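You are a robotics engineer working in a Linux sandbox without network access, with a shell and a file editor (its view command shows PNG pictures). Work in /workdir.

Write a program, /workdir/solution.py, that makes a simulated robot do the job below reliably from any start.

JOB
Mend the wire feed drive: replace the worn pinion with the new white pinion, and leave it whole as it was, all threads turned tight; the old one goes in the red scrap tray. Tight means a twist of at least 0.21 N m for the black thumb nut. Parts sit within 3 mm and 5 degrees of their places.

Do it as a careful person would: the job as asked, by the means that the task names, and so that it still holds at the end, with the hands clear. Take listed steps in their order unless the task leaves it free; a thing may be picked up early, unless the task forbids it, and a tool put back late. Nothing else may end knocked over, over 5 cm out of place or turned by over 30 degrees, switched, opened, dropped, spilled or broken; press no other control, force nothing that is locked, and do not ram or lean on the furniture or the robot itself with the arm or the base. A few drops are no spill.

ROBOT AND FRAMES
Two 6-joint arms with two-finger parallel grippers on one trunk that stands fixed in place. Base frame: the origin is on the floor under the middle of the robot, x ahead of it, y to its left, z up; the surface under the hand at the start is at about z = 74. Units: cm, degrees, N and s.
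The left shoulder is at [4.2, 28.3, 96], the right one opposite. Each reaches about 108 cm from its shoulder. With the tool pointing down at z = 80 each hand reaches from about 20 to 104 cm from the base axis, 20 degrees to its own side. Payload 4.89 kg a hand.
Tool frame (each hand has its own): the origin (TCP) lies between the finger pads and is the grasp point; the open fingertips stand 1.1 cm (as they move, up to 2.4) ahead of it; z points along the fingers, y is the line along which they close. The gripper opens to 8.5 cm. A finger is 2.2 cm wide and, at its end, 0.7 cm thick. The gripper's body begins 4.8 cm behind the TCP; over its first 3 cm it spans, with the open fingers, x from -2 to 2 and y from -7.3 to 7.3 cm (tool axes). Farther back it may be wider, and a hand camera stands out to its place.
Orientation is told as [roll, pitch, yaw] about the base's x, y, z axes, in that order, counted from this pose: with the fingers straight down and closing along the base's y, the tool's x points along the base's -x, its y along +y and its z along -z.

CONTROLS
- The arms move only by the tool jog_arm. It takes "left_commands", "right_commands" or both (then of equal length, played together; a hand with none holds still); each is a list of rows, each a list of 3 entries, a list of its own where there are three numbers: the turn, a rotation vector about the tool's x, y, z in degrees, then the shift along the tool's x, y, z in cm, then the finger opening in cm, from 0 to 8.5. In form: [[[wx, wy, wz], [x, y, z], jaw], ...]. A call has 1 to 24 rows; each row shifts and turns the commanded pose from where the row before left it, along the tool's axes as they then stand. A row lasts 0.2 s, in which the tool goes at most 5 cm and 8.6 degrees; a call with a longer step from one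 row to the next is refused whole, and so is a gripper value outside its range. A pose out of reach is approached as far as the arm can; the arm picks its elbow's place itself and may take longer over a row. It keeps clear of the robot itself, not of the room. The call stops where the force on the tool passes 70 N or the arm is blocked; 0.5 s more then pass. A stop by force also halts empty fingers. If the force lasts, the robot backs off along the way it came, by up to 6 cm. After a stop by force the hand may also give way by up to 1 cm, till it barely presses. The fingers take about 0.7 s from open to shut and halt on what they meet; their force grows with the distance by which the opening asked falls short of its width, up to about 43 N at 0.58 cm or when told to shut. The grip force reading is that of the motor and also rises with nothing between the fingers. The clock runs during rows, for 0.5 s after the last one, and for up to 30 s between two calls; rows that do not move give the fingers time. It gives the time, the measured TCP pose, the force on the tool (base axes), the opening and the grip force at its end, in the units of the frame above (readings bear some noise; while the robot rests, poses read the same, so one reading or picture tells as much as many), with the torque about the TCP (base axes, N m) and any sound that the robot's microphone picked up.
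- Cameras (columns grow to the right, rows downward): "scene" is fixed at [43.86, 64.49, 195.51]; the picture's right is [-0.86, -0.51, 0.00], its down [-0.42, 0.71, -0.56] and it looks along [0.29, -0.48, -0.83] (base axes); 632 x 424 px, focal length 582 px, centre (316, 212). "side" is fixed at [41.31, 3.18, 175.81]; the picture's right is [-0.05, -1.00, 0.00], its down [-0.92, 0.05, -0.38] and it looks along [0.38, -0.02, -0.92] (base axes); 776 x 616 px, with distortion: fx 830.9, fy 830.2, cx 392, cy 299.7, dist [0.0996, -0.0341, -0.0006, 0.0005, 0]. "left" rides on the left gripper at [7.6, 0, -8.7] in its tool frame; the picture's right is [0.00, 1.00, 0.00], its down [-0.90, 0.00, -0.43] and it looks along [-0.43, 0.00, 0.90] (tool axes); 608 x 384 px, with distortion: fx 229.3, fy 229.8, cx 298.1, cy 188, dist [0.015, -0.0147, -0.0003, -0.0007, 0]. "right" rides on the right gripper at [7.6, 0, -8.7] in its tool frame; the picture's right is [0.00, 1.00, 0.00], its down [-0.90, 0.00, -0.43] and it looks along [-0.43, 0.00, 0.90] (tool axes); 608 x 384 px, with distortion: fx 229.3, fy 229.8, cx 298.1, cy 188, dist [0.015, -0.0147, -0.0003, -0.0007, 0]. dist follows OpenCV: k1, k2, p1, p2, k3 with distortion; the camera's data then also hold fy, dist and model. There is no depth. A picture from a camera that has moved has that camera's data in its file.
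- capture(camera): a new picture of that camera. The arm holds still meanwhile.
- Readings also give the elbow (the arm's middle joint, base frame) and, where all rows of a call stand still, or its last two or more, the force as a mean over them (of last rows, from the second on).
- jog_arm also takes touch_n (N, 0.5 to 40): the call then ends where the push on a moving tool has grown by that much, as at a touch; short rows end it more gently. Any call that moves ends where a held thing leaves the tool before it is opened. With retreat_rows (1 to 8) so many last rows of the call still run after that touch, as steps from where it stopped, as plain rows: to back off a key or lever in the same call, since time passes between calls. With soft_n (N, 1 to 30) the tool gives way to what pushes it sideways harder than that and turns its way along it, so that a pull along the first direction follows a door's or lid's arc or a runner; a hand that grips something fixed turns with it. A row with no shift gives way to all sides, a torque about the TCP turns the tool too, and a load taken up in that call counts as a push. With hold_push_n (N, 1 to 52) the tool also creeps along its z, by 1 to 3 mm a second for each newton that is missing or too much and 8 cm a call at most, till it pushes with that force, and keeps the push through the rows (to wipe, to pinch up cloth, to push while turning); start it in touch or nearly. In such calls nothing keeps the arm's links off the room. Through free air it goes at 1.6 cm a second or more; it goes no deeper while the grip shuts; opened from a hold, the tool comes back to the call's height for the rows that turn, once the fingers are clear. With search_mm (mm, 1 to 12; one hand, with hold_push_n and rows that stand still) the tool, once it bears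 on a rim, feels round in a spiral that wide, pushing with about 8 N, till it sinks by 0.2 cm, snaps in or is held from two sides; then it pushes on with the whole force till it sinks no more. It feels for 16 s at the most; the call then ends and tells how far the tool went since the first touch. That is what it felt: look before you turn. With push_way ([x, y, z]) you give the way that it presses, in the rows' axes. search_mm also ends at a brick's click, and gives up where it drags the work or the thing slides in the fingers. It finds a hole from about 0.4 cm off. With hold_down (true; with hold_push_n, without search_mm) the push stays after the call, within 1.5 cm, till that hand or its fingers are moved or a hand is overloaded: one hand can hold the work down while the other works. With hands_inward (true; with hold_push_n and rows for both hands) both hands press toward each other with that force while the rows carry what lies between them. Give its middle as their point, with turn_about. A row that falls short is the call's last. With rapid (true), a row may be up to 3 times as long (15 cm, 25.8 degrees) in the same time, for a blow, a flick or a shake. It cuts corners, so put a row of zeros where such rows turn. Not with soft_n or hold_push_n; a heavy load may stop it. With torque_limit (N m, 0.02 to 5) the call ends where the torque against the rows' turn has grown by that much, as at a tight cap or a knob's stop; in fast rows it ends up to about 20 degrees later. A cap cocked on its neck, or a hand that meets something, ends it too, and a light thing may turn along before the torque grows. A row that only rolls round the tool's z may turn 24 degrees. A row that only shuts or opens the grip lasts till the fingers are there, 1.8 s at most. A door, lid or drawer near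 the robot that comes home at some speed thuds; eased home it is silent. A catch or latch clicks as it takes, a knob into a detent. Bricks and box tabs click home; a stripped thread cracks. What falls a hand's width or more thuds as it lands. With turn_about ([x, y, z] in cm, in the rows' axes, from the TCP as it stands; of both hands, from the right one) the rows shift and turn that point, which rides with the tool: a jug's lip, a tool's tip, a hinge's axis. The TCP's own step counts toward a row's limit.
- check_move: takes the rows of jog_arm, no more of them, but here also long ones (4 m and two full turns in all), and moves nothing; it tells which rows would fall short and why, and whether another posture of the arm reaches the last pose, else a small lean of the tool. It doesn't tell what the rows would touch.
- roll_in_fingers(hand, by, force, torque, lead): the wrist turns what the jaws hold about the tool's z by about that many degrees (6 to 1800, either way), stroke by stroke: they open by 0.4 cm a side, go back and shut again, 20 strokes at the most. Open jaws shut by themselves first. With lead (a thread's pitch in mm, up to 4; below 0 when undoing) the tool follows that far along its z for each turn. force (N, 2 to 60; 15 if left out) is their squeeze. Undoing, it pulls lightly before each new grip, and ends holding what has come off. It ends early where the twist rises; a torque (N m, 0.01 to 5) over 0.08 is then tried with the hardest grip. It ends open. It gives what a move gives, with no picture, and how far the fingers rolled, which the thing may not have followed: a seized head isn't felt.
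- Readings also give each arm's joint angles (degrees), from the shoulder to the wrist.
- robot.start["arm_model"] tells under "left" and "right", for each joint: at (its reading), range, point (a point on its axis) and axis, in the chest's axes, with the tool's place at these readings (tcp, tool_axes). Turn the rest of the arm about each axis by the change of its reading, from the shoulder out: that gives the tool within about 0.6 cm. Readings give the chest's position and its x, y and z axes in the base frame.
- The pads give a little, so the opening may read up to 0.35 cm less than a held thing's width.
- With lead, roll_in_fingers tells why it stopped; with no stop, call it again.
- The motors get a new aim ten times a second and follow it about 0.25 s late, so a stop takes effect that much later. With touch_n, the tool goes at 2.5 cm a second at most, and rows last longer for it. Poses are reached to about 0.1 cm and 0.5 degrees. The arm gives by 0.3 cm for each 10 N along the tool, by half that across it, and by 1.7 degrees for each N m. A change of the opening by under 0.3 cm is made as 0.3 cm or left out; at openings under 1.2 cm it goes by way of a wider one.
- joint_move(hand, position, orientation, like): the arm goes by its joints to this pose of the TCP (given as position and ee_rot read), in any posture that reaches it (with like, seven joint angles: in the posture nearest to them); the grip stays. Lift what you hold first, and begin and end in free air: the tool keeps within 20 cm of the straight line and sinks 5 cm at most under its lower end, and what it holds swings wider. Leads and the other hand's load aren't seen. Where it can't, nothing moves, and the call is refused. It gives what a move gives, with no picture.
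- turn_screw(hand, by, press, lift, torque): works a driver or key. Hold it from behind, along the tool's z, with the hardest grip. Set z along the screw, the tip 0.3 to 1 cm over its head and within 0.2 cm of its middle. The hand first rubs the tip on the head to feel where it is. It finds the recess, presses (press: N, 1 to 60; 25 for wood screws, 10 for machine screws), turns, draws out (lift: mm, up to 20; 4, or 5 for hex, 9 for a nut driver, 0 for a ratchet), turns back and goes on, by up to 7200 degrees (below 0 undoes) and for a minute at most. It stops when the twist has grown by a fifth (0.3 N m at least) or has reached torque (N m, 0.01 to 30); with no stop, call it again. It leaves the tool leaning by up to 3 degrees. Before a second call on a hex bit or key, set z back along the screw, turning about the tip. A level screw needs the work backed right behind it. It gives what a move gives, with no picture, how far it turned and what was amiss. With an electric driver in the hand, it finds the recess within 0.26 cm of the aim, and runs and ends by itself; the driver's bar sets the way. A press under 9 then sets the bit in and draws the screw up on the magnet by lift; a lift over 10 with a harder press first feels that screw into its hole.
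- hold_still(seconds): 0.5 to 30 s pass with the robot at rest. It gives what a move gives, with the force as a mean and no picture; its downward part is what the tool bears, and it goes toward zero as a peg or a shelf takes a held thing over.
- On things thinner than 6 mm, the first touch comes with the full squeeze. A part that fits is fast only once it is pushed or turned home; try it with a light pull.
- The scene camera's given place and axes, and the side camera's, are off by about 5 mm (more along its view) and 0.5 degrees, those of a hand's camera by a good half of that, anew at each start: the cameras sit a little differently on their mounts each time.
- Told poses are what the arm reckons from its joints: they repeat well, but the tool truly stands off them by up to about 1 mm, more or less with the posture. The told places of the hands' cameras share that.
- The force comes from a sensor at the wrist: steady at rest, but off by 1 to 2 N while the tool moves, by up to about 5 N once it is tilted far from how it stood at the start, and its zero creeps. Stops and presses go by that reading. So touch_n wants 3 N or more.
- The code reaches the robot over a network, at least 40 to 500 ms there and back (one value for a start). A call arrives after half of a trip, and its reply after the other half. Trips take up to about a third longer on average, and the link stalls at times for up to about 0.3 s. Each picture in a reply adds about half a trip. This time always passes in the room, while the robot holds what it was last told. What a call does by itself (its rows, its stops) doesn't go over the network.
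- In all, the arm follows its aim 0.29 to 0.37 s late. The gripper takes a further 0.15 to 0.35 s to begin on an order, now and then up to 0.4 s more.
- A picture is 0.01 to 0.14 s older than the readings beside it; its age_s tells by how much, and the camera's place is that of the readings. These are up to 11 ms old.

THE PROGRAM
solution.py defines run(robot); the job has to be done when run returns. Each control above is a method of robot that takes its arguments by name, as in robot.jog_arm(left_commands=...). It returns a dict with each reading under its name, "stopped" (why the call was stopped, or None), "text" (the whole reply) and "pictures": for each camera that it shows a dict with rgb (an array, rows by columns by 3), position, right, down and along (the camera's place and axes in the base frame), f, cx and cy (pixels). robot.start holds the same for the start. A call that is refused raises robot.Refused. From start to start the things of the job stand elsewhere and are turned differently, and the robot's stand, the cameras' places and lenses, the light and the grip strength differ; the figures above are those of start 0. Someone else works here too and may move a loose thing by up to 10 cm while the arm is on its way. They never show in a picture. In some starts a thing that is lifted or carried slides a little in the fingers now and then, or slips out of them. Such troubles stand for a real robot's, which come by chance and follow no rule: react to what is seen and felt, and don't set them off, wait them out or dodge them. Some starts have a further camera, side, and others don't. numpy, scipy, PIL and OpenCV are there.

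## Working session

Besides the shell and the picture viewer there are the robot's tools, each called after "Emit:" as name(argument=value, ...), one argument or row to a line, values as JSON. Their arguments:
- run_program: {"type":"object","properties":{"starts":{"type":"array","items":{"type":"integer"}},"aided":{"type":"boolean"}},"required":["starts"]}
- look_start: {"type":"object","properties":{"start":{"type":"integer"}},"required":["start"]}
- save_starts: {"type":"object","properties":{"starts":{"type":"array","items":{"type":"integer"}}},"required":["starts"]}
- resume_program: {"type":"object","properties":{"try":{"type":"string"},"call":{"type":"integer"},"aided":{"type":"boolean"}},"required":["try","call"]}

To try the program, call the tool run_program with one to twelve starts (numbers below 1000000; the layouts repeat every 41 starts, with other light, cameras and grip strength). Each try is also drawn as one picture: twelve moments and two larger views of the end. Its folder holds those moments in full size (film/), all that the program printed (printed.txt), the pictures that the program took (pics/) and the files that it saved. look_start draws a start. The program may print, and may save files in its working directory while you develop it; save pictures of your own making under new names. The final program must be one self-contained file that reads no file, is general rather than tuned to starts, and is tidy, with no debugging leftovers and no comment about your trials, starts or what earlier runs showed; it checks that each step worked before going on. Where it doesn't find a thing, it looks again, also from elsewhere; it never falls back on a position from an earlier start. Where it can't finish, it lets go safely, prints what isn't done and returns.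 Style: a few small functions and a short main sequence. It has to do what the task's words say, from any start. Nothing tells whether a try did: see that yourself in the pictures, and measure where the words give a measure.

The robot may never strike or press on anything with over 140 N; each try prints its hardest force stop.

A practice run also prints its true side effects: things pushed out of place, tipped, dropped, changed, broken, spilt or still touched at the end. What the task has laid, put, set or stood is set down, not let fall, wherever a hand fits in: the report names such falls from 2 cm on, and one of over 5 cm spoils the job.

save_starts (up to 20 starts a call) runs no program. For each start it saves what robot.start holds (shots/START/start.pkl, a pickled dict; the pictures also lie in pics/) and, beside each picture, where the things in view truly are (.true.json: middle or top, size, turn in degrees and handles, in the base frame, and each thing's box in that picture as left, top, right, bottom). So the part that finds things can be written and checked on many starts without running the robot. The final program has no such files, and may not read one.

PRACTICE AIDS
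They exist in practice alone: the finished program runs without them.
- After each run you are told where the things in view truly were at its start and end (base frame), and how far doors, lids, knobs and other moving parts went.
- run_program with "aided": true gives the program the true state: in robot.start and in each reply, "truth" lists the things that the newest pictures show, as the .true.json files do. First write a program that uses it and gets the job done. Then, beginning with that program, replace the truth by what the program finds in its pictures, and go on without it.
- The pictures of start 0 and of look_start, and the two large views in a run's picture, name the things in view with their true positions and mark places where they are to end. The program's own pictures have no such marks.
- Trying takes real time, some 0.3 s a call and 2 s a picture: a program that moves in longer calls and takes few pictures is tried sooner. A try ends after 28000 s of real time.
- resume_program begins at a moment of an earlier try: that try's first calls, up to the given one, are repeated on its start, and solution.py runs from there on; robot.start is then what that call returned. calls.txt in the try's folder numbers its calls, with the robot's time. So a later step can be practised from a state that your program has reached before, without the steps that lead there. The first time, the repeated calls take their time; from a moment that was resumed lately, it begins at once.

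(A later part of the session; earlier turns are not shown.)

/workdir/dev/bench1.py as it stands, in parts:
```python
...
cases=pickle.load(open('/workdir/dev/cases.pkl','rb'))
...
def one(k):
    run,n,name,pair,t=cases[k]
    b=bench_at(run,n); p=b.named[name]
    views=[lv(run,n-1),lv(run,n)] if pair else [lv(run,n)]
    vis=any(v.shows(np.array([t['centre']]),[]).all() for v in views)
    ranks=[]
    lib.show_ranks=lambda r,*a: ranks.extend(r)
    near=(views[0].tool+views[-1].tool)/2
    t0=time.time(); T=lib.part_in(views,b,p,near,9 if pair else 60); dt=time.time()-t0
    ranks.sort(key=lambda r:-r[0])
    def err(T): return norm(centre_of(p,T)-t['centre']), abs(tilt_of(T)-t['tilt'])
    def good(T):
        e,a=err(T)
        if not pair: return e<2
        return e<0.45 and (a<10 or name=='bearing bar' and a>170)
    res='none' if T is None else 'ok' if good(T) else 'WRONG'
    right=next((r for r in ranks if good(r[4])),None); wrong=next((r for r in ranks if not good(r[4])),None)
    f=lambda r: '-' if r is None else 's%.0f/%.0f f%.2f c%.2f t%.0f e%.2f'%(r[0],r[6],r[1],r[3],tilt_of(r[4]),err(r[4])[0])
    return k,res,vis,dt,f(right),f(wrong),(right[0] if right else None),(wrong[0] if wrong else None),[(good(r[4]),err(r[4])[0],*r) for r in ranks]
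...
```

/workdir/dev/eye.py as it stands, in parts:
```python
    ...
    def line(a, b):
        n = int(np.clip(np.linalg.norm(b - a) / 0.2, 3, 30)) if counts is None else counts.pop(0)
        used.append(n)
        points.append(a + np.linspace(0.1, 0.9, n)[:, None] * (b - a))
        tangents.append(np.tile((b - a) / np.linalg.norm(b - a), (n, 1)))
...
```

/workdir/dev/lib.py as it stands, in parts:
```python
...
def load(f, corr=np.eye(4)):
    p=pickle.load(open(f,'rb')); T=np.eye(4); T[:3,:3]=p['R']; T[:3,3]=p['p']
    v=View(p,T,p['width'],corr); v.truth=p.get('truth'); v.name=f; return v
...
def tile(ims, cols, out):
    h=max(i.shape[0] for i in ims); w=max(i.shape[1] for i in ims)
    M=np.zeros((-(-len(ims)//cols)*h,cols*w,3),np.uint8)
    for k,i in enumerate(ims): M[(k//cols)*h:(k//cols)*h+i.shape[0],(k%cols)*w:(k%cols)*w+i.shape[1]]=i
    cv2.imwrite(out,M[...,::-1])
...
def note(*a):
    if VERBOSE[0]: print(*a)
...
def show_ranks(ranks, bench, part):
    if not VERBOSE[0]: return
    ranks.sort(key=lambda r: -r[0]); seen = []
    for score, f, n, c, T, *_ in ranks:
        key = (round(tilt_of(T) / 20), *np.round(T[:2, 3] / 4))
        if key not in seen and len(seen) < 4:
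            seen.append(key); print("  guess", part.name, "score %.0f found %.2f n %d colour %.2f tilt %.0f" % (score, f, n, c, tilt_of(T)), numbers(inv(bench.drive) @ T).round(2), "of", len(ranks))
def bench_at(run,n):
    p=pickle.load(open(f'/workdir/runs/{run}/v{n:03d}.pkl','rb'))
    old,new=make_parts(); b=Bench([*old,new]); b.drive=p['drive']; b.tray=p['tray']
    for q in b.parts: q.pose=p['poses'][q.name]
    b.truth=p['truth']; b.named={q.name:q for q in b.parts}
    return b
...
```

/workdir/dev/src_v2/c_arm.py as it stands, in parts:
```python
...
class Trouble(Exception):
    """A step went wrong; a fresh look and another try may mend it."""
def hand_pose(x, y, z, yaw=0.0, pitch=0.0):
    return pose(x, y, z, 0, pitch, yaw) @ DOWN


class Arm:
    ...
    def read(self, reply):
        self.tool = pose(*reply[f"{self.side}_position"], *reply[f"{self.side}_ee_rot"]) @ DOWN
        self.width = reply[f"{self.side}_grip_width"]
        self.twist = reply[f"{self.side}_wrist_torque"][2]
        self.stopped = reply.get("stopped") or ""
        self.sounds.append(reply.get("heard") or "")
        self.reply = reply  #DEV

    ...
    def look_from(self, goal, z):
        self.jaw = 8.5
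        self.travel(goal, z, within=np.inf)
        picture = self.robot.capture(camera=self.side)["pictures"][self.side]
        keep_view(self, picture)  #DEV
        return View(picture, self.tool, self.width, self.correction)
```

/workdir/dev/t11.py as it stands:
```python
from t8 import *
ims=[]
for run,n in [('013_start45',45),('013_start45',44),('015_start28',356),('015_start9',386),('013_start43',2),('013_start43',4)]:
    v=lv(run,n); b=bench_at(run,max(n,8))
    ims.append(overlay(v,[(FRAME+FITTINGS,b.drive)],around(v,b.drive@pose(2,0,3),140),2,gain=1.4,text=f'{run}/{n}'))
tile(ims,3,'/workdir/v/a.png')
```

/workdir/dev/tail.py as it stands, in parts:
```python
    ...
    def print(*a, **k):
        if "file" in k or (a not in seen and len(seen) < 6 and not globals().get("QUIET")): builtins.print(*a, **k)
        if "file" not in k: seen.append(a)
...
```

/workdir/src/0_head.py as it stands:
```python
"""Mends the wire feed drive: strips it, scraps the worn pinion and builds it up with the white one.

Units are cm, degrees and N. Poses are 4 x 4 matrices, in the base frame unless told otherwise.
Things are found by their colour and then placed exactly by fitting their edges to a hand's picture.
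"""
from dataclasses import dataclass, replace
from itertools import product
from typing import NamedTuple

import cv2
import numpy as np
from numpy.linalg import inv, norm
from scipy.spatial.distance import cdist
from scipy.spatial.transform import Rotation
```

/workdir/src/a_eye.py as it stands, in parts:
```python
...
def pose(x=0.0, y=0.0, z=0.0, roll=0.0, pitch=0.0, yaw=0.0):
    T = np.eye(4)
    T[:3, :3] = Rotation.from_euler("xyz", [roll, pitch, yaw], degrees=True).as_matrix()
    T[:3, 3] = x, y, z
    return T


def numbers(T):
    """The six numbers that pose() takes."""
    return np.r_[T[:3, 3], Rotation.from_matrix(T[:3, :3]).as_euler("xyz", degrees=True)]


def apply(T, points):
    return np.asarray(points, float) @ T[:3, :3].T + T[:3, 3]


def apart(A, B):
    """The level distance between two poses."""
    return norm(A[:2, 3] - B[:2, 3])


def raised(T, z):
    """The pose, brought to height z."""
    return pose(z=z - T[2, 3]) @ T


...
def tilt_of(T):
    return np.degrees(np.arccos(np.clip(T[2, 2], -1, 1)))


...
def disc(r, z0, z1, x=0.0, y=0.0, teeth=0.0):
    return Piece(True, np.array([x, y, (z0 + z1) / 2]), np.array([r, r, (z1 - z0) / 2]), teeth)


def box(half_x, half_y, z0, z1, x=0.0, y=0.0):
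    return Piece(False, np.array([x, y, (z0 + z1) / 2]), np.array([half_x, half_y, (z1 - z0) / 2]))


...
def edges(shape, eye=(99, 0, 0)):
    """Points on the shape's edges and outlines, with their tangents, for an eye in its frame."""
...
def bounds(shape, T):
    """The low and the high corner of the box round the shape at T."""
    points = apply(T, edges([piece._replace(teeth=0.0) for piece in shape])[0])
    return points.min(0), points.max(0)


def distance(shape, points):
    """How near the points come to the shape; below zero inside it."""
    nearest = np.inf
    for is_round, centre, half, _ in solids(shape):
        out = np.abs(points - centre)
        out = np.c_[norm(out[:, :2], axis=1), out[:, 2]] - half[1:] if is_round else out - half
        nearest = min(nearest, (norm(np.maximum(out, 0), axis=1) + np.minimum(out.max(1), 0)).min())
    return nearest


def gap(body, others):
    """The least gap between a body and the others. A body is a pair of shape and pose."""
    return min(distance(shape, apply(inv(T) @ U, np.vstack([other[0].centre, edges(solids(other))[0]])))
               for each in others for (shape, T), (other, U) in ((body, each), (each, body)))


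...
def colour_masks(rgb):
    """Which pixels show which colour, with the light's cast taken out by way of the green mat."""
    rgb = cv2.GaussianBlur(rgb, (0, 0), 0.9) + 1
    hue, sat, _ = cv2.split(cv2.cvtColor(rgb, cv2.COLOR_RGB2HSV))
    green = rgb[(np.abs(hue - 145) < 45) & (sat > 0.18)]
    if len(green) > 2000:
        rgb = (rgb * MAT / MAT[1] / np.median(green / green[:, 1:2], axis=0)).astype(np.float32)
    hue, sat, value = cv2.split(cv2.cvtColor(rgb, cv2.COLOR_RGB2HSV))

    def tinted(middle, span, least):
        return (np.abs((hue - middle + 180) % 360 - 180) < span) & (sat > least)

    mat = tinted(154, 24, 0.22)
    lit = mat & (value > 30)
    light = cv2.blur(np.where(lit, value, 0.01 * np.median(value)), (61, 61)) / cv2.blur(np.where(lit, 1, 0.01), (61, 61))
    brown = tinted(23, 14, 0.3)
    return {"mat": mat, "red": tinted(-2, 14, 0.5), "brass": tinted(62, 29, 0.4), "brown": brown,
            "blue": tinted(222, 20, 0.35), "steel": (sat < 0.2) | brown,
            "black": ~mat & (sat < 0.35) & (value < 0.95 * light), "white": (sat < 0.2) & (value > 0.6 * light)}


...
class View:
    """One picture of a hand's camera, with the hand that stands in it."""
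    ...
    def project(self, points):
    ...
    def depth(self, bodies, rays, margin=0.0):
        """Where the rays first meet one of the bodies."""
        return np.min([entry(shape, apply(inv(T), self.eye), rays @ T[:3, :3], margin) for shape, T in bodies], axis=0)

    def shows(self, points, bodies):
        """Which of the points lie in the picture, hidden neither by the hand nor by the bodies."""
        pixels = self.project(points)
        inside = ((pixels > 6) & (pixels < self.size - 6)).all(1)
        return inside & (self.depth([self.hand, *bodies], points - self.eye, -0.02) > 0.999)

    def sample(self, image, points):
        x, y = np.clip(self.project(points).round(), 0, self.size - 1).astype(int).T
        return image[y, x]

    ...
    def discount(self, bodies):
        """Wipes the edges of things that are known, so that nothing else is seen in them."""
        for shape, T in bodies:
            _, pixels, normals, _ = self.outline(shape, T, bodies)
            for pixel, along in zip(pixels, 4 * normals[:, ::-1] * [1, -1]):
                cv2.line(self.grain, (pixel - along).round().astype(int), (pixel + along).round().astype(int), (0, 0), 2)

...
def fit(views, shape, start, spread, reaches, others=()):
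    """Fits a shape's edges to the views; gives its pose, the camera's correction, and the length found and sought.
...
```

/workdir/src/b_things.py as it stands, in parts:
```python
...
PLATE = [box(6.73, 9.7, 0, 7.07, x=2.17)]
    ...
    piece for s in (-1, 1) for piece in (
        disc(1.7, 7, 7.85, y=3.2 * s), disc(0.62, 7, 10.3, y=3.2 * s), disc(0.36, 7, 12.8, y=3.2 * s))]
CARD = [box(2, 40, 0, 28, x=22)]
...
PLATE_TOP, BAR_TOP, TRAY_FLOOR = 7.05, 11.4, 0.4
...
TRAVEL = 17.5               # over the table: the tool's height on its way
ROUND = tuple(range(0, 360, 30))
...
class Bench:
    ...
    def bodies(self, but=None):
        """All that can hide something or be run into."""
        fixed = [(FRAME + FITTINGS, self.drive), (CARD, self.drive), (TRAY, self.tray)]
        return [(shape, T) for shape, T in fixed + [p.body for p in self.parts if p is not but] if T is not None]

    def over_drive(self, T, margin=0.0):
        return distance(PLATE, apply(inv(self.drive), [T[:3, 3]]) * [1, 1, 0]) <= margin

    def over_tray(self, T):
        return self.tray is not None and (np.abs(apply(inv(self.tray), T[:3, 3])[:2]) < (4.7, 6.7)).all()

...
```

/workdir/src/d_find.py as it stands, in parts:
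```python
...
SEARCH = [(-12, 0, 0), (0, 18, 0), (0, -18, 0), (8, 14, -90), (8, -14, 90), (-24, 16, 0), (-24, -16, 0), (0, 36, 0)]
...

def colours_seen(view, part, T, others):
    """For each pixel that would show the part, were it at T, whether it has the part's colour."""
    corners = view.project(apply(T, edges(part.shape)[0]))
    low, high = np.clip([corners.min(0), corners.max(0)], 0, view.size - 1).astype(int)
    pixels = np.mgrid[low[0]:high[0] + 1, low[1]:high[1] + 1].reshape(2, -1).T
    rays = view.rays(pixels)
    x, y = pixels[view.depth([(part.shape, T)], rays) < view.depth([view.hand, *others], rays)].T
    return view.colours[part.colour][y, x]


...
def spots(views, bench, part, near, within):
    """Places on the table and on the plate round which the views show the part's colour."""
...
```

```bash
cd /workdir; python - <<'EOF'
s=open('src/a_eye.py').read()
s=s.replace('''    def shows(self, points, bodies):
        """Which of the points lie in the picture, hidden neither by the hand nor by the bodies."""''','''    def shows(self, points, bodies, margin=-0.02):
        """Which of the points lie in the picture, hidden neither by the hand nor by the bodies."""''').replace("points - self.eye, -0.02) > 0.999)","points - self.eye, margin) > 0.999)")
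s=s.replace('''"black": ~mat & (sat < 0.35) & (value < 0.95 * light), "white"''','''"black": ~mat & (sat < 0.35) & (value < 0.95 * light) | (value < 0.33 * light),
            "white"''')
s=s.replace('''def distance(shape''','''def rested(shape, T, z):
    """The pose, raised or sunk until the shape's lowest point is at height z."""
    return pose(z=z - bounds(shape, T)[0][2]) @ T


def distance(shape''')
open('src/a_eye.py','w').write(s)
h=open('src/0_head.py').read()
h=h.replace("from scipy.spatial.distance","from scipy.ndimage import label\nfrom scipy.spatial.distance")
open('src/0_head.py','w').write(h)
s=open('src/b_things.py').read()
s=s.replace("disc(0.36, 7, 12.8, y=3.2 * s))]","disc(0.36, 7, 12.8, y=3.2 * s),\n        box(0.65, 2.3, 7, 7.8, 6.72, 6.3 * s), disc(0.55, 7.8, 8.3, 6.72, 7.7 * s), box(0.35, 2.0, 8.2, 8.9, 2.07, 8 * s))]")
open('src/b_things.py','w').write(s)
s=open('src/d_find.py').read()
old=s[s.index('def colours_seen('):]
new='''def spots(view, bench, part):
    """Places 3 cm apart, on the table or the plate, where the view shows the part's colour on nothing that is known."""
    grid = np.mgrid[-45:20:0.25, -60:60:0.25, 1.5:2]
    ground = grid.reshape(3, -1).T
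    on_plate = (np.abs(ground - PLATE[0].centre) < PLATE[0].half).all(1)
    points = apply(bench.drive, ground + np.outer(on_plate, [0, 0, PLATE_TOP]))
    seen = view.sample(view.colours[part.colour], points)
    seen[seen] = view.shows(points[seen], bench.bodies(but=part), 0.5)
    lumps = label((seen & ~on_plate).reshape(grid.shape[1:]))[0].ravel()
    seen &= on_plate | (np.bincount(lumps)[lumps] < 1200)
    cells, counts = np.unique(np.c_[3 * np.round(points[:, :2] / 3), on_plate][seen], axis=0, return_counts=True)
    return {(x, y, bench.table + PLATE_TOP * high + TRAY_FLOOR * bench.over_tray(pose(x, y))) for x, y, high in cells[counts > 3]}


def lying_poses(part):
    """For each way in which the part can lie on a level floor: its poses, with its middle over the origin."""
    span = norm(np.subtract(*bounds(part.shape, np.eye(4))))
    for roll, pitch in ((0, 0), *part.rests):
        T = pose(roll=roll, pitch=pitch)
        low, high = bounds(part.shape, T)
        if pitch % 180 or len(part.turns) < 3:
            yaws = np.arange(0, 360, 50 / span)
        else:
            yaws = range(0, 24, 4) if part.shape[0].teeth else [0]
        yield [pose(yaw=yaw) @ pose(*-(low + high)[:2] / 2, -low[2]) @ T for yaw in yaws]


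def leaning_poses(part, T):
    """Poses near T that a part may take where it leans on something."""
    middle, floor = pose(*apply(T, part.shape[0].centre)), bounds(part.shape, T)[0][2]
    return [rested(part.shape, middle @ pose(roll=roll, pitch=pitch) @ inv(middle) @ T, floor + rise)
            for roll, pitch, rise in product(range(-30, 31, 15), range(-30, 31, 15), (0, 0.8))]


def best_shifted(views, part, poses):
    """Of these poses, each shifted about on a level grid, the one that the views support best, after its support."""
    shifts = np.mgrid[-2:2.1:0.2, -2:2.1:0.2].reshape(2, -1).T
    supports = np.array([sum(view.support(part.shape, T, [], shifts) for view in views) for T in poses])
    k, shift = np.unravel_index(supports.argmax(), supports.shape)
    return supports.max(), pose(*shifts[shift]) @ poses[k]


def guesses(views, bench, part, near):
    """The likeliest poses of the part near a place, each with its spread."""
    turn = 10 * (part.turns != ROUND)
    yield bench.drive @ part.seat, (0.1, 0.1, 0.5, 0, 0, turn)
    places = [pose(*spot) for spot in set().union(*[spots(view, bench, part) for view in views])]
    ranked = [best_shifted(views, part, place @ np.array(poses))
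              for place, poses in product(places, lying_poses(part)) if apart(place, near) < 8]
    tried = []
    for _, T in sorted(ranked, key=lambda pair: -pair[0]):
        if len(tried) < 8 and all(norm(T - other) > 0.6 for other in tried):
            room = gap((part.shape, T), bench.bodies(but=part))
            if room > -0.5:
                tried.append(T)
                yield T, (0.3, 0.3, 0.03, 0, 0, 10 * (tilt_of(T) % 180 > 1) or turn)
            if -0.5 < room < 0.3:
                yield best_shifted(views, part, leaning_poses(part, T))[1], (0.3, 0.3, 0.3, 8, 8, 8)


def colours_seen(view, part, T, others):
    """Whether the part's colour is seen, for each pixel that it would cover at T, and for each pixel round those."""
    corners = view.project(apply(T, edges(part.shape)[0]))
    low, high = np.clip([corners.min(0) - 8, corners.max(0) + 8], 0, view.size - 1).astype(int)
    pixels = np.mgrid[low[0]:high[0] + 1, low[1]:high[1] + 1].reshape(2, -1).T
    rays = view.rays(pixels)
    inner, outer = (view.depth([(part.shape, T)], rays, margin) < view.depth([view.hand, *others], rays) for margin in (0, 0.6))
    coloured = view.colours[part.colour][pixels[:, 1], pixels[:, 0]]
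    return coloured[inner], coloured[outer & ~inner]


def rate(views, part, start, spread, others):
    """Fits the part to the views. Gives a score, above zero if it is believable, and the pose."""
    T, _, found, sought = fit(views, part.shape, start, spread, (5, 4, 3, 2, 2), others)
    if sought < 15:
        return 0.0, T
    inner, outer = (np.concatenate([[0], *each]).mean() for each in zip(*[colours_seen(view, part, T, others) for view in views]))
    support = sum(view.support(part.shape, T, others, np.zeros((1, 2)))[0] for view in views)
    score = found + support + sought * (0.3 * (inner - outer) - 0.5)
    RANKS.append((score, found / sought, support, inner, T, outer, sought))  #DEV
    return score * (inner > 0.4) - 3 * (spread[3] > 0), T


def part_in(views, bench, part, near):
    """The part's pose if the views show it near a place."""
    others = bench.bodies(but=part)
    for view in views:
        view.discount(others)
    score, T = max((rate(views, part, *guess, others) for guess in guesses(views, bench, part, near)), key=lambda pair: pair[0])
    show_ranks(RANKS, bench, part); RANKS.clear()  #DEV
    return T if score > 0 else None


def leads(arm, bench, part):
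    """Where to look closely for a part: where it was last, and then wherever wide views round the drive show its colour."""
    last = bench.drive if part.pose is None else part.pose
    if part.pose is not None:
        yield last, 0
    for x, y, yaw in SEARCH:
        view = arm.look_from(bench.drive @ hand_pose(x, arm.outward * y, TRAVEL + 8, arm.outward * yaw), bench.table + TRAVEL)
        for lead in sorted((pose(*spot) for spot in spots(view, bench, part)), key=lambda T: apart(T, last)):
            yield lead, arm.outward * yaw


def find(arm, bench, part):
    """Finds where a part is and how it lies, from two close views."""
    looked = []
    for lead, yaw in leads(arm, bench, part):
        if any(apart(lead, T) < 5 and other == yaw for T, other in looked):
            continue
        looked.append((lead, yaw))
        for _ in range(2):
            stands = [pose(*lead[:2, 3], bench.table, yaw=yaw) @ hand_pose(0, y, 0) for y in (5, -5)]
            z = bench.table + (TRAVEL if any(bench.over_drive(T, 9) for T in stands) else 10)
            views = [arm.look_from(raised(T, z), level) for T, level in zip(stands, (bench.table + TRAVEL, z))]
            T = part_in(views, bench, part, lead)
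            if T is None:
                break
            if apart(T, lead) < 4:
                note("found", part.name, numbers(inv(bench.drive) @ T), "tilt", round(tilt_of(T)))  #DEV
                part.pose = T
                return
            lead = T
    raise Trouble(f"the {part.name} was not found")

'''
s=s.replace(old,new)
open('src/d_find.py','w').write(s)
s=open('dev/bench1.py').read()
s=s.replace("T=lib.part_in(views,b,p,near,9 if pair else 60)","T=lib.part_in(views,b,p,near)").replace("f%.2f c%.2f t%.0f e%.2f'%(r[0],r[6],r[1],r[3],","f%.2f u%.0f c%.2f-%.2f t%.0f e%.2f'%(r[0],r[6],r[1],r[2],r[3],r[5],")
open('dev/bench1.py','w').write(s)
EOF
cd dev; python t11.py; cat > t13.py <<'EOF'
from bench1 import *
from collections import Counter
def wide(k):
    run,n,name,pair,t=cases[k]; b=bench_at(run,n); p=b.named[name]; v=lv(run,n)
    if b.tray is None: b.tray=b.drive@pose(3,-32)
    if not v.shows(np.array([t['centre']]),b.bodies(p)).all(): return None
    S=[pose(*s) for s in spots(v,b,p)]; L=[]
    for s in sorted(S,key=lambda s:apart(s,pose(*t['centre']))):
        if all(apart(s,l)>5 for l in L): L.append(s)
    return k,name,t['tilt'],len(S),round(float(apart(L[0],pose(*t['centre']))),1) if L else 99,[tuple(int(a) for a in numbers(inv(b.drive)@l)[:2]) for l in L[1:] if not b.over_drive(l,1.5)]
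if __name__=='__main__':
    with Pool(2) as P: R=[r for r in P.map(wide,[k for k,c in enumerate(cases) if not c[3]]) if r]
    print(len(R)); 
    for r in R:
        if r[4]>3 or len(r[5])>3: print(*r)
    print(Counter((r[1].split()[-1],len(r[5])) for r in R))
EOF
time python t13.py
```

```text
133
4 bearing bar 0 15 3.2 [(0, -24), (0, -30), (0, -36), (5, -36)]
10 wire guide 0 0 99 []
26 bearing bar 0 21 3.6 [(0, -27), (0, -33), (5, -33), (2, -39), (8, -39)]
41 white pinion 0 37 4.7 [(-15, 14), (-15, 8), (2, -24)]
57 left thumb nut 0 32 1.5 [(-8, 16), (-2, -22), (15, -10), (-2, -28), (-2, -34)]
59 bearing bar 0 17 4.1 [(0, -25), (0, -31), (6, -34), (0, -37)]
65 wire guide 0 0 99 []
76 white pinion 0 44 0.7 [(-26, 9), (18, -4), (15, -10), (3, -22)]
83 bearing bar 0 18 4.2 [(0, -26), (0, -32), (5, -35), (0, -38)]
105 bearing bar 0 15 5.1 [(0, -27), (0, -33), (5, -36)]
111 wire guide 0 0 99 []
141 right thumb nut 0 42 1.3 [(-25, 4), (-25, -1), (-28, 16), (-16, -16), (-7, 23), (-4, -24), (-3, -30), (-3, -36)]
143 right thumb nut 90 42 1.3 [(-28, 16), (-25, 7), (-7, 26), (-25, 1), (-16, -16), (-4, -24), (-3, -30), (-3, -36)]
145 right thumb nut 180 39 0.8 [(-28, 16), (-7, 26), (-28, 7), (-25, 1), (-16, -16), (-4, -24), (-3, -30), (-3, -36)]
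147 right thumb nut 90 38 0.4 [(-28, 16), (-28, 7), (-7, 26), (-28, 1), (-16, -16), (-4, -24), (-3, -30), (-3, -36)]
149 right feed roller 0 52 1.3 [(-25, -1), (-25, 4), (-13, -16), (-4, -24), (-7, 23), (-3, -30), (-3, -36)]
151 right feed roller 0 52 1.3 [(-25, -1), (-25, 4), (-13, -16), (-7, 23), (-4, -24), (-3, -30), (-3, -36)]
153 right feed roller 90 54 1.0 [(-25, 7), (-25, 1), (-7, 23), (-13, -16), (-4, -24), (1, -24), (-3, -30), (-3, -36)]
162 bearing bar 0 21 4.2 [(0, -24), (0, -30), (5, -33), (0, -36), (5, -39)]
168 wire guide 0 0 99 []
195 right thumb nut 0 53 1.5 [(-15, 0), (-15, -6), (-15, -12), (-6, -12), (-27, -18), (-3, -24), (-3, -30), (17, 8), (17, -9), (-3, -36)]
197 right thumb nut 90 53 1.2 [(-15, 0), (-15, -6), (-14, 29), (-15, -12), (-6, -12), (-27, -18), (-3, -24), (17, 11), (-3, -30), (17, -12), (-3, -36)]
199 right thumb nut 180 54 1.4 [(-27, -18), (-15, -12), (-9, -15), (-15, -6), (-3, -24), (-3, -30), (-3, -36), (-15, 0), (17, -15), (17, -9), (17, 11)]
201 right thumb nut 180 57 1.1 [(-27, -18), (-15, -12), (-15, -6), (-6, -12), (-3, -24), (-15, 0), (-3, -30), (-3, -36), (17, -9), (17, 8), (-14, 29), (17, 14)]
203 right thumb nut 90 51 1.0 [(-27, -18), (-9, -15), (-15, -12), (-3, -24), (-3, -30), (-3, -36), (-12, -6), (-12, 0), (17, -12), (17, 8), (17, 14)]
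205 right feed roller 0 77 1.3 [(-15, 0), (-15, -6), (-15, -12), (-9, -15), (-3, -15), (-27, -18), (17, 8), (17, 14), (-3, -24), (17, -6), (2, -24), (17, -12), (-3, -30), (-3, -36)]
207 right feed roller 90 68 1.7 [(-15, 0), (-12, -6), (-15, -12), (-6, -15), (-27, -18), (17, 11), (17, 5), (-3, -24), (17, -3), (2, -24), (17, -9), (-3, -30), (17, -15)]
210 right feed roller 90 72 0.5 [(-21, 11), (-15, 0), (-12, -6), (-15, -12), (-6, -15), (-27, -18), (17, 8), (17, 14), (17, 2), (17, -3), (-3, -24), (17, -9), (2, -24), (17, -15), (-3, -30), (-3, -36)]
215 white pinion 114 55 1.2 [(-12, 11), (-18, 11), (-12, -12), (17, 5), (17, 11), (17, -3), (17, -9), (17, -15)]
217 white pinion 180 61 1.0 [(-21, 11), (-15, 11), (-15, 0), (-15, -6), (-15, -12), (17, 11), (18, 17), (17, 5), (17, -6), (17, -12)]
219 white pinion 180 60 1.0 [(-21, 11), (-15, 11), (-12, -3), (-12, -9), (18, 17), (17, 11), (17, 5), (17, -6), (17, -12)]
221 white pinion 180 63 1.4 [(-21, 11), (-15, 11), (-12, -3), (-12, -9), (17, 14), (17, 8), (0, -24), (17, -6), (17, -12)]
223 white pinion 90 66 1.4 [(-21, 11), (-15, 11), (-15, 0), (-15, -6), (-15, -12), (18, 17), (17, 11), (17, 5), (17, -6), (0, -24), (17, -12)]
225 white pinion 90 66 1.8 [(-15, 8), (-15, 0), (-21, 11), (-12, -6), (-15, -12), (17, 5), (17, 11), (17, -6), (18, 17), (17, -12)]
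227 white pinion 90 69 1.8 [(-15, 0), (-18, 11), (-12, 8), (-15, -6), (-15, -12), (0, -24), (17, 5), (17, 11), (17, -6), (18, 17), (17, -12), (-3, -33)]
244 left thumb nut 180 50 1.1 [(-12, -9), (-27, -18), (-15, -3), (-3, -24), (-3, -30), (-3, -36), (-18, 8), (-12, 11), (-24, 11), (17, -12), (17, 14)]
246 left thumb nut 90 58 1.8 [(-24, 11), (-15, 11), (-15, 0), (-15, -6), (-15, -12), (-27, -18), (17, 11), (-3, -24), (17, -9), (-3, -30), (17, -15), (-3, -36)]
248 left thumb nut 180 61 1.5 [(-27, 11), (-18, 8), (-12, 14), (-15, 0), (-15, -6), (-15, -12), (-27, -18), (17, 14), (17, 8), (-3, -24), (17, -9), (-3, -30), (-3, -36)]
250 left thumb nut 90 58 1.8 [(-24, 11), (-15, 11), (-15, 0), (-12, -6), (-15, -12), (-27, -18), (17, 14), (-3, -24), (17, -9), (17, -15), (-3, -30), (-3, -36)]
252 left thumb nut 180 58 1.6 [(-18, 8), (-12, 14), (-15, 0), (-15, -6), (-15, -12), (-27, -18), (17, 14), (17, 8), (-3, -24), (17, -9), (-3, -30), (17, -15), (-3, -36)]
253 left feed roller 0 76 0.4 [(-15, 14), (-15, 2), (-15, -3), (-15, -9), (-23, 26), (-27, -18), (17, 8), (17, 14), (17, 2), (-3, -24), (17, -3), (2, -24), (17, -9), (-3, -30), (17, -15), (-3, -36)]
257 left feed roller 180 74 1.6 [(-15, 2), (-15, -3), (-23, 26), (-15, -9), (17, 11), (18, 17), (17, 5), (-27, -18), (17, -6), (-3, -24), (17, -12), (-3, -30), (-3, -36)]
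259 left feed roller 127 70 0.4 [(-15, 2), (-15, -3), (-15, -9), (-27, -18), (-23, 26), (-3, -24), (2, -24), (-3, -30), (17, 2), (17, 8), (17, -3), (17, 14), (17, -9), (-3, -36), (17, -15)]
262 white pinion 0 50 13.2 [(-15, -12), (-23, 26), (17, -6), (17, -12), (17, 2), (17, 8), (17, 14)]
269 bearing bar 0 16 4.1 [(1, -25), (1, -31), (1, -37), (7, -37)]
303 right thumb nut 0 40 0.2 [(-25, 0), (-28, -8), (-16, -11), (-7, 16), (-1, -22), (-1, -28), (16, -10), (-1, -34)]
305 right thumb nut 90 43 1.2 [(-7, 16), (-25, 0), (-25, -8), (-13, -10), (16, -7), (-1, -22), (-1, -28), (-1, -34)]
307 right thumb nut 180 45 1.2 [(-7, 16), (-28, 0), (-28, -5), (-16, -11), (16, -7), (-1, -22), (-1, -28), (-1, -34)]
309 right thumb nut 180 42 1.5 [(-7, 16), (-25, 0), (-25, -8), (-16, -11), (16, -10), (-1, -22), (-1, -28), (-1, -34)]
311 right thumb nut 90 43 0.5 [(-7, 16), (-25, 0), (-28, -8), (-16, -11), (-1, -22), (-1, -28), (-1, -34)]
313 right feed roller 0 66 0.1 [(-13, -10), (-25, -2), (-25, -8), (-7, 16), (-1, -22), (-1, -28), (16, -7), (16, -13), (-1, -34)]
315 right feed roller 90 63 1.2 [(-7, 16), (-25, 0), (-25, -5), (-13, -10), (-1, -22), (4, -22), (16, -10), (19, -4), (-1, -28), (-1, -34)]
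321 white pinion 90 45 1.0 [(-28, -2), (-25, -8), (16, -7), (16, -13)]
335 left thumb nut 0 43 0.8 [(-1, -37), (-1, -31), (-1, -25), (4, -22), (-13, -16), (-13, -10), (-25, -5), (16, -10), (-25, 0), (19, -4), (-13, 19), (-22, 30)]
341 bearing bar 0 18 1.2 [(-28, 0), (-1, -25), (1, -31), (1, -37), (7, -37)]
349 bearing bar 0 24 5.8 [(0, -24), (5, -27), (0, -30), (5, -33), (0, -36), (5, -39)]
355 wire guide 0 0 99 []
377 right thumb nut 0 49 1.5 [(-16, 8), (-16, 14), (-16, -9), (-25, 20), (-3, -24), (-3, -30), (16, -9), (-3, -36)]
379 right thumb nut 90 50 0.4 [(-16, -9), (-16, 8), (-16, 14), (-25, 20), (-3, -24), (-3, -30), (2, -24), (-3, -36), (16, -9), (19, 8)]
381 right thumb nut 0 48 0.4 [(-16, -9), (-16, 8), (-16, 14), (-25, 20), (-3, -24), (-3, -30), (-3, -36), (16, -9)]
383 right thumb nut 90 48 0.9 [(-16, -12), (-16, 8), (-3, -24), (-16, 14), (-3, -30), (-25, 20), (2, -24), (-3, -36), (16, -12), (19, -6)]
385 right feed roller 0 71 1.4 [(-13, -3), (-13, -9), (-16, 8), (-16, 14), (-3, -24), (2, -24), (-3, -30), (13, -12), (-3, -36), (19, -6), (19, -12), (19, 5)]
387 right feed roller 90 74 0.6 [(-16, -12), (-13, -3), (-16, 8), (-3, -24), (-16, 14), (-3, -30), (2, -24), (13, -12), (16, -6), (16, 2), (19, -12), (19, 8)]
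389 white pinion 0 58 1.7 [(-13, 8), (-13, 14), (0, -24), (13, -12), (16, -3), (19, 2), (19, -9), (-3, -33), (19, 8), (19, -15)]
392 white pinion 90 50 1.1 [(-16, 8), (-16, 14), (0, -24), (13, -12), (19, -9), (19, -15)]
401 left thumb nut 90 48 1.4 [(-16, 17), (-16, 11), (-28, 2), (-16, -3), (-13, -9), (-3, -24), (16, -9), (-3, -30), (-3, -36)]
Counter({('cap', 0): 27, ('guide', 0): 16, ('guide', 1): 16, ('nut', 8): 10, ('bar', 4): 4, ('pinion', 0): 4, ('pinion', 3): 4, ('nut', 11): 4, ('nut', 12): 4, ('bar', 5): 3, ('nut', 10): 3, ('pinion', 10): 3, ('pinion', 1): 2, ('pinion', 4): 2, ('pinion', 2): 2, ('bar', 3): 2, ('roller', 7): 2, ('roller', 13): 2, ('roller', 16): 2, ('pinion', 9): 2, ('nut', 13): 2, ('roller', 12): 2, ('nut', 5): 1, ('roller', 8): 1, ('roller', 14): 1, ('pinion', 8): 1, ('pinion', 11): 1, ('pinion', 12): 1, ('roller', 15): 1, ('pinion', 7): 1, ('nut', 7): 1, ('roller', 9): 1, ('roller', 10): 1, ('bar', 6): 1, ('pinion', 6): 1, ('nut', 9): 1, ('bar', 2): 1})
real	0m7.272s
user	0m13.239s
sys	0m0.808s
```

View /workdir/v/a.png

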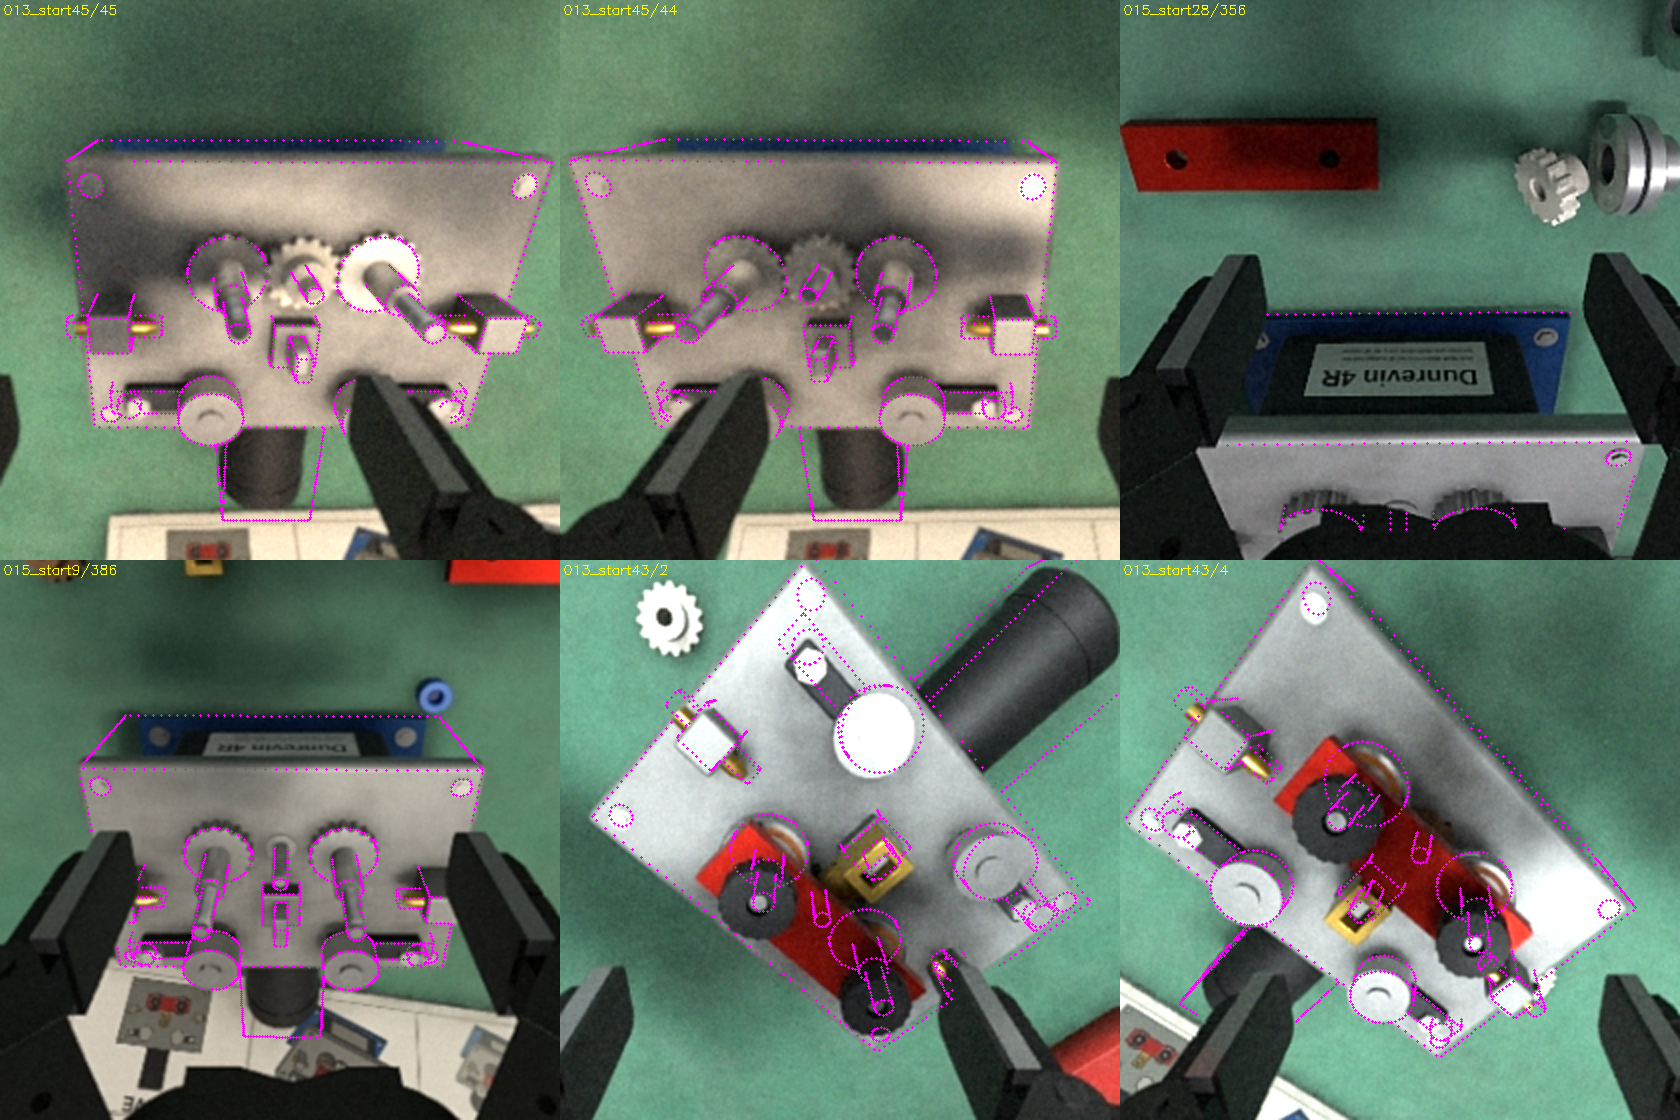

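```bash
cd /workdir; ls shots | wc -l; python - <<'EOF'
import json,glob,numpy as np
names=set()
for s in range(40):
    T={}
    for f in glob.glob(f'shots/{s}/pics/*.true.json')+glob.glob(f'shots/{s}/*.true.json'):
        j=json.load(open(f)); j=j['things'] if isinstance(j,dict) else j
        for t in j: T.setdefault(t['name'],t); names.add(t['name'])
    if s==0: print(json.dumps([{k:v for k,v in t.items() if k!='box'} for t in T.values()])[:2500])
print(names)
EOF
cd dev; python - <<'EOF'
from t8 import *
import json
ims=[]
for s in range(40):
    p=pickle.load(open(f'/workdir/shots/{s}/start.pkl','rb'))['pictures']['scene']
    T=None
    for f in glob.glob(f'/workdir/shots/{s}/**/*.true.json',recursive=True):
        j=json.load(open(f)); j=j['things'] if isinstance(j,dict) else j
        for t in j:
            if 'bar' in t['name']: T=t['centre']
    if T is None: continue
    v=View(p,np.eye(4),8,np.eye(4))
    g=np.mgrid[45:-20:-0.25,45:-45:-0.25].transpose(1,2,0)
    P=np.dstack([g[...,0]+T[0],g[...,1]+T[1],np.full(g.shape[:2],74)]).reshape(-1,3)
    at=v.project(P).astype(np.float32).reshape(*g.shape)
    im=cv2.remap(p['rgb'],at,None,cv2.INTER_LINEAR)
    cv2.line(im,(0,100),(360,100),(255,255,0),1); cv2.putText(im,str(s),(3,14),0,.5,(255,255,0)); ims.append(cv2.resize(im,None,fx=.75,fy=.75,interpolation=cv2.INTER_AREA))
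tile(ims,7,'/workdir/v/a.png')
EOF
```

```text
40
[{"name": "white pinion", "centre": [77.7, 23.9, 74.9], "size": [3.0, 3.0, 1.9], "yaw": 141.0, "tilt": 0, "foot_top_z": [74.0, 75.9]}, {"name": "brass wire guide", "centre": [79.9, 10.0, 83.1], "size": [1.8, 3.5, 2.3], "yaw": -90.0, "tilt": 0, "foot_top_z": [82.0, 84.3]}, {"name": "red bearing bar", "centre": [77.0, 10.0, 84.9], "size": [10.4, 3.0, 1.0], "yaw": -90.0, "tilt": 0, "foot_top_z": [84.4, 85.4]}, {"name": "steel feed roller", "centre": [77.0, 13.2, 83.1], "size": [4.0, 3.8, 2.4], "yaw": -90.0, "tilt": 0, "foot_top_z": [81.9, 84.3]}, {"name": "black thumb nut", "centre": [77.0, 13.2, 86.2], "size": [2.8, 2.7, 1.6], "yaw": -90.0, "tilt": 0, "foot_top_z": [85.4, 87.0]}, {"name": "worn pinion", "centre": [77.0, 10.0, 82.0], "size": [3.0, 3.0, 1.9], "yaw": -90.0, "tilt": 0, "foot_top_z": [81.1, 83.0]}, {"name": "scrap", "top": [80.0, -22.0, 74.4], "size": [13.4, 9.4], "yaw": -90.0}, {"name": "red scrap tray", "centre": [80.0, -22.0, 75.5], "size": [14.0, 10.0, 3.0], "yaw": -90.0, "tilt": 0, "foot_top_z": [74.0, 77.0]}]
{'brass wire guide', 'steel feed roller', 'black thumb nut', 'white pinion', 'worn pinion', 'red scrap tray', 'scrap', 'blue pinion cap', 'red bearing bar'}
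```

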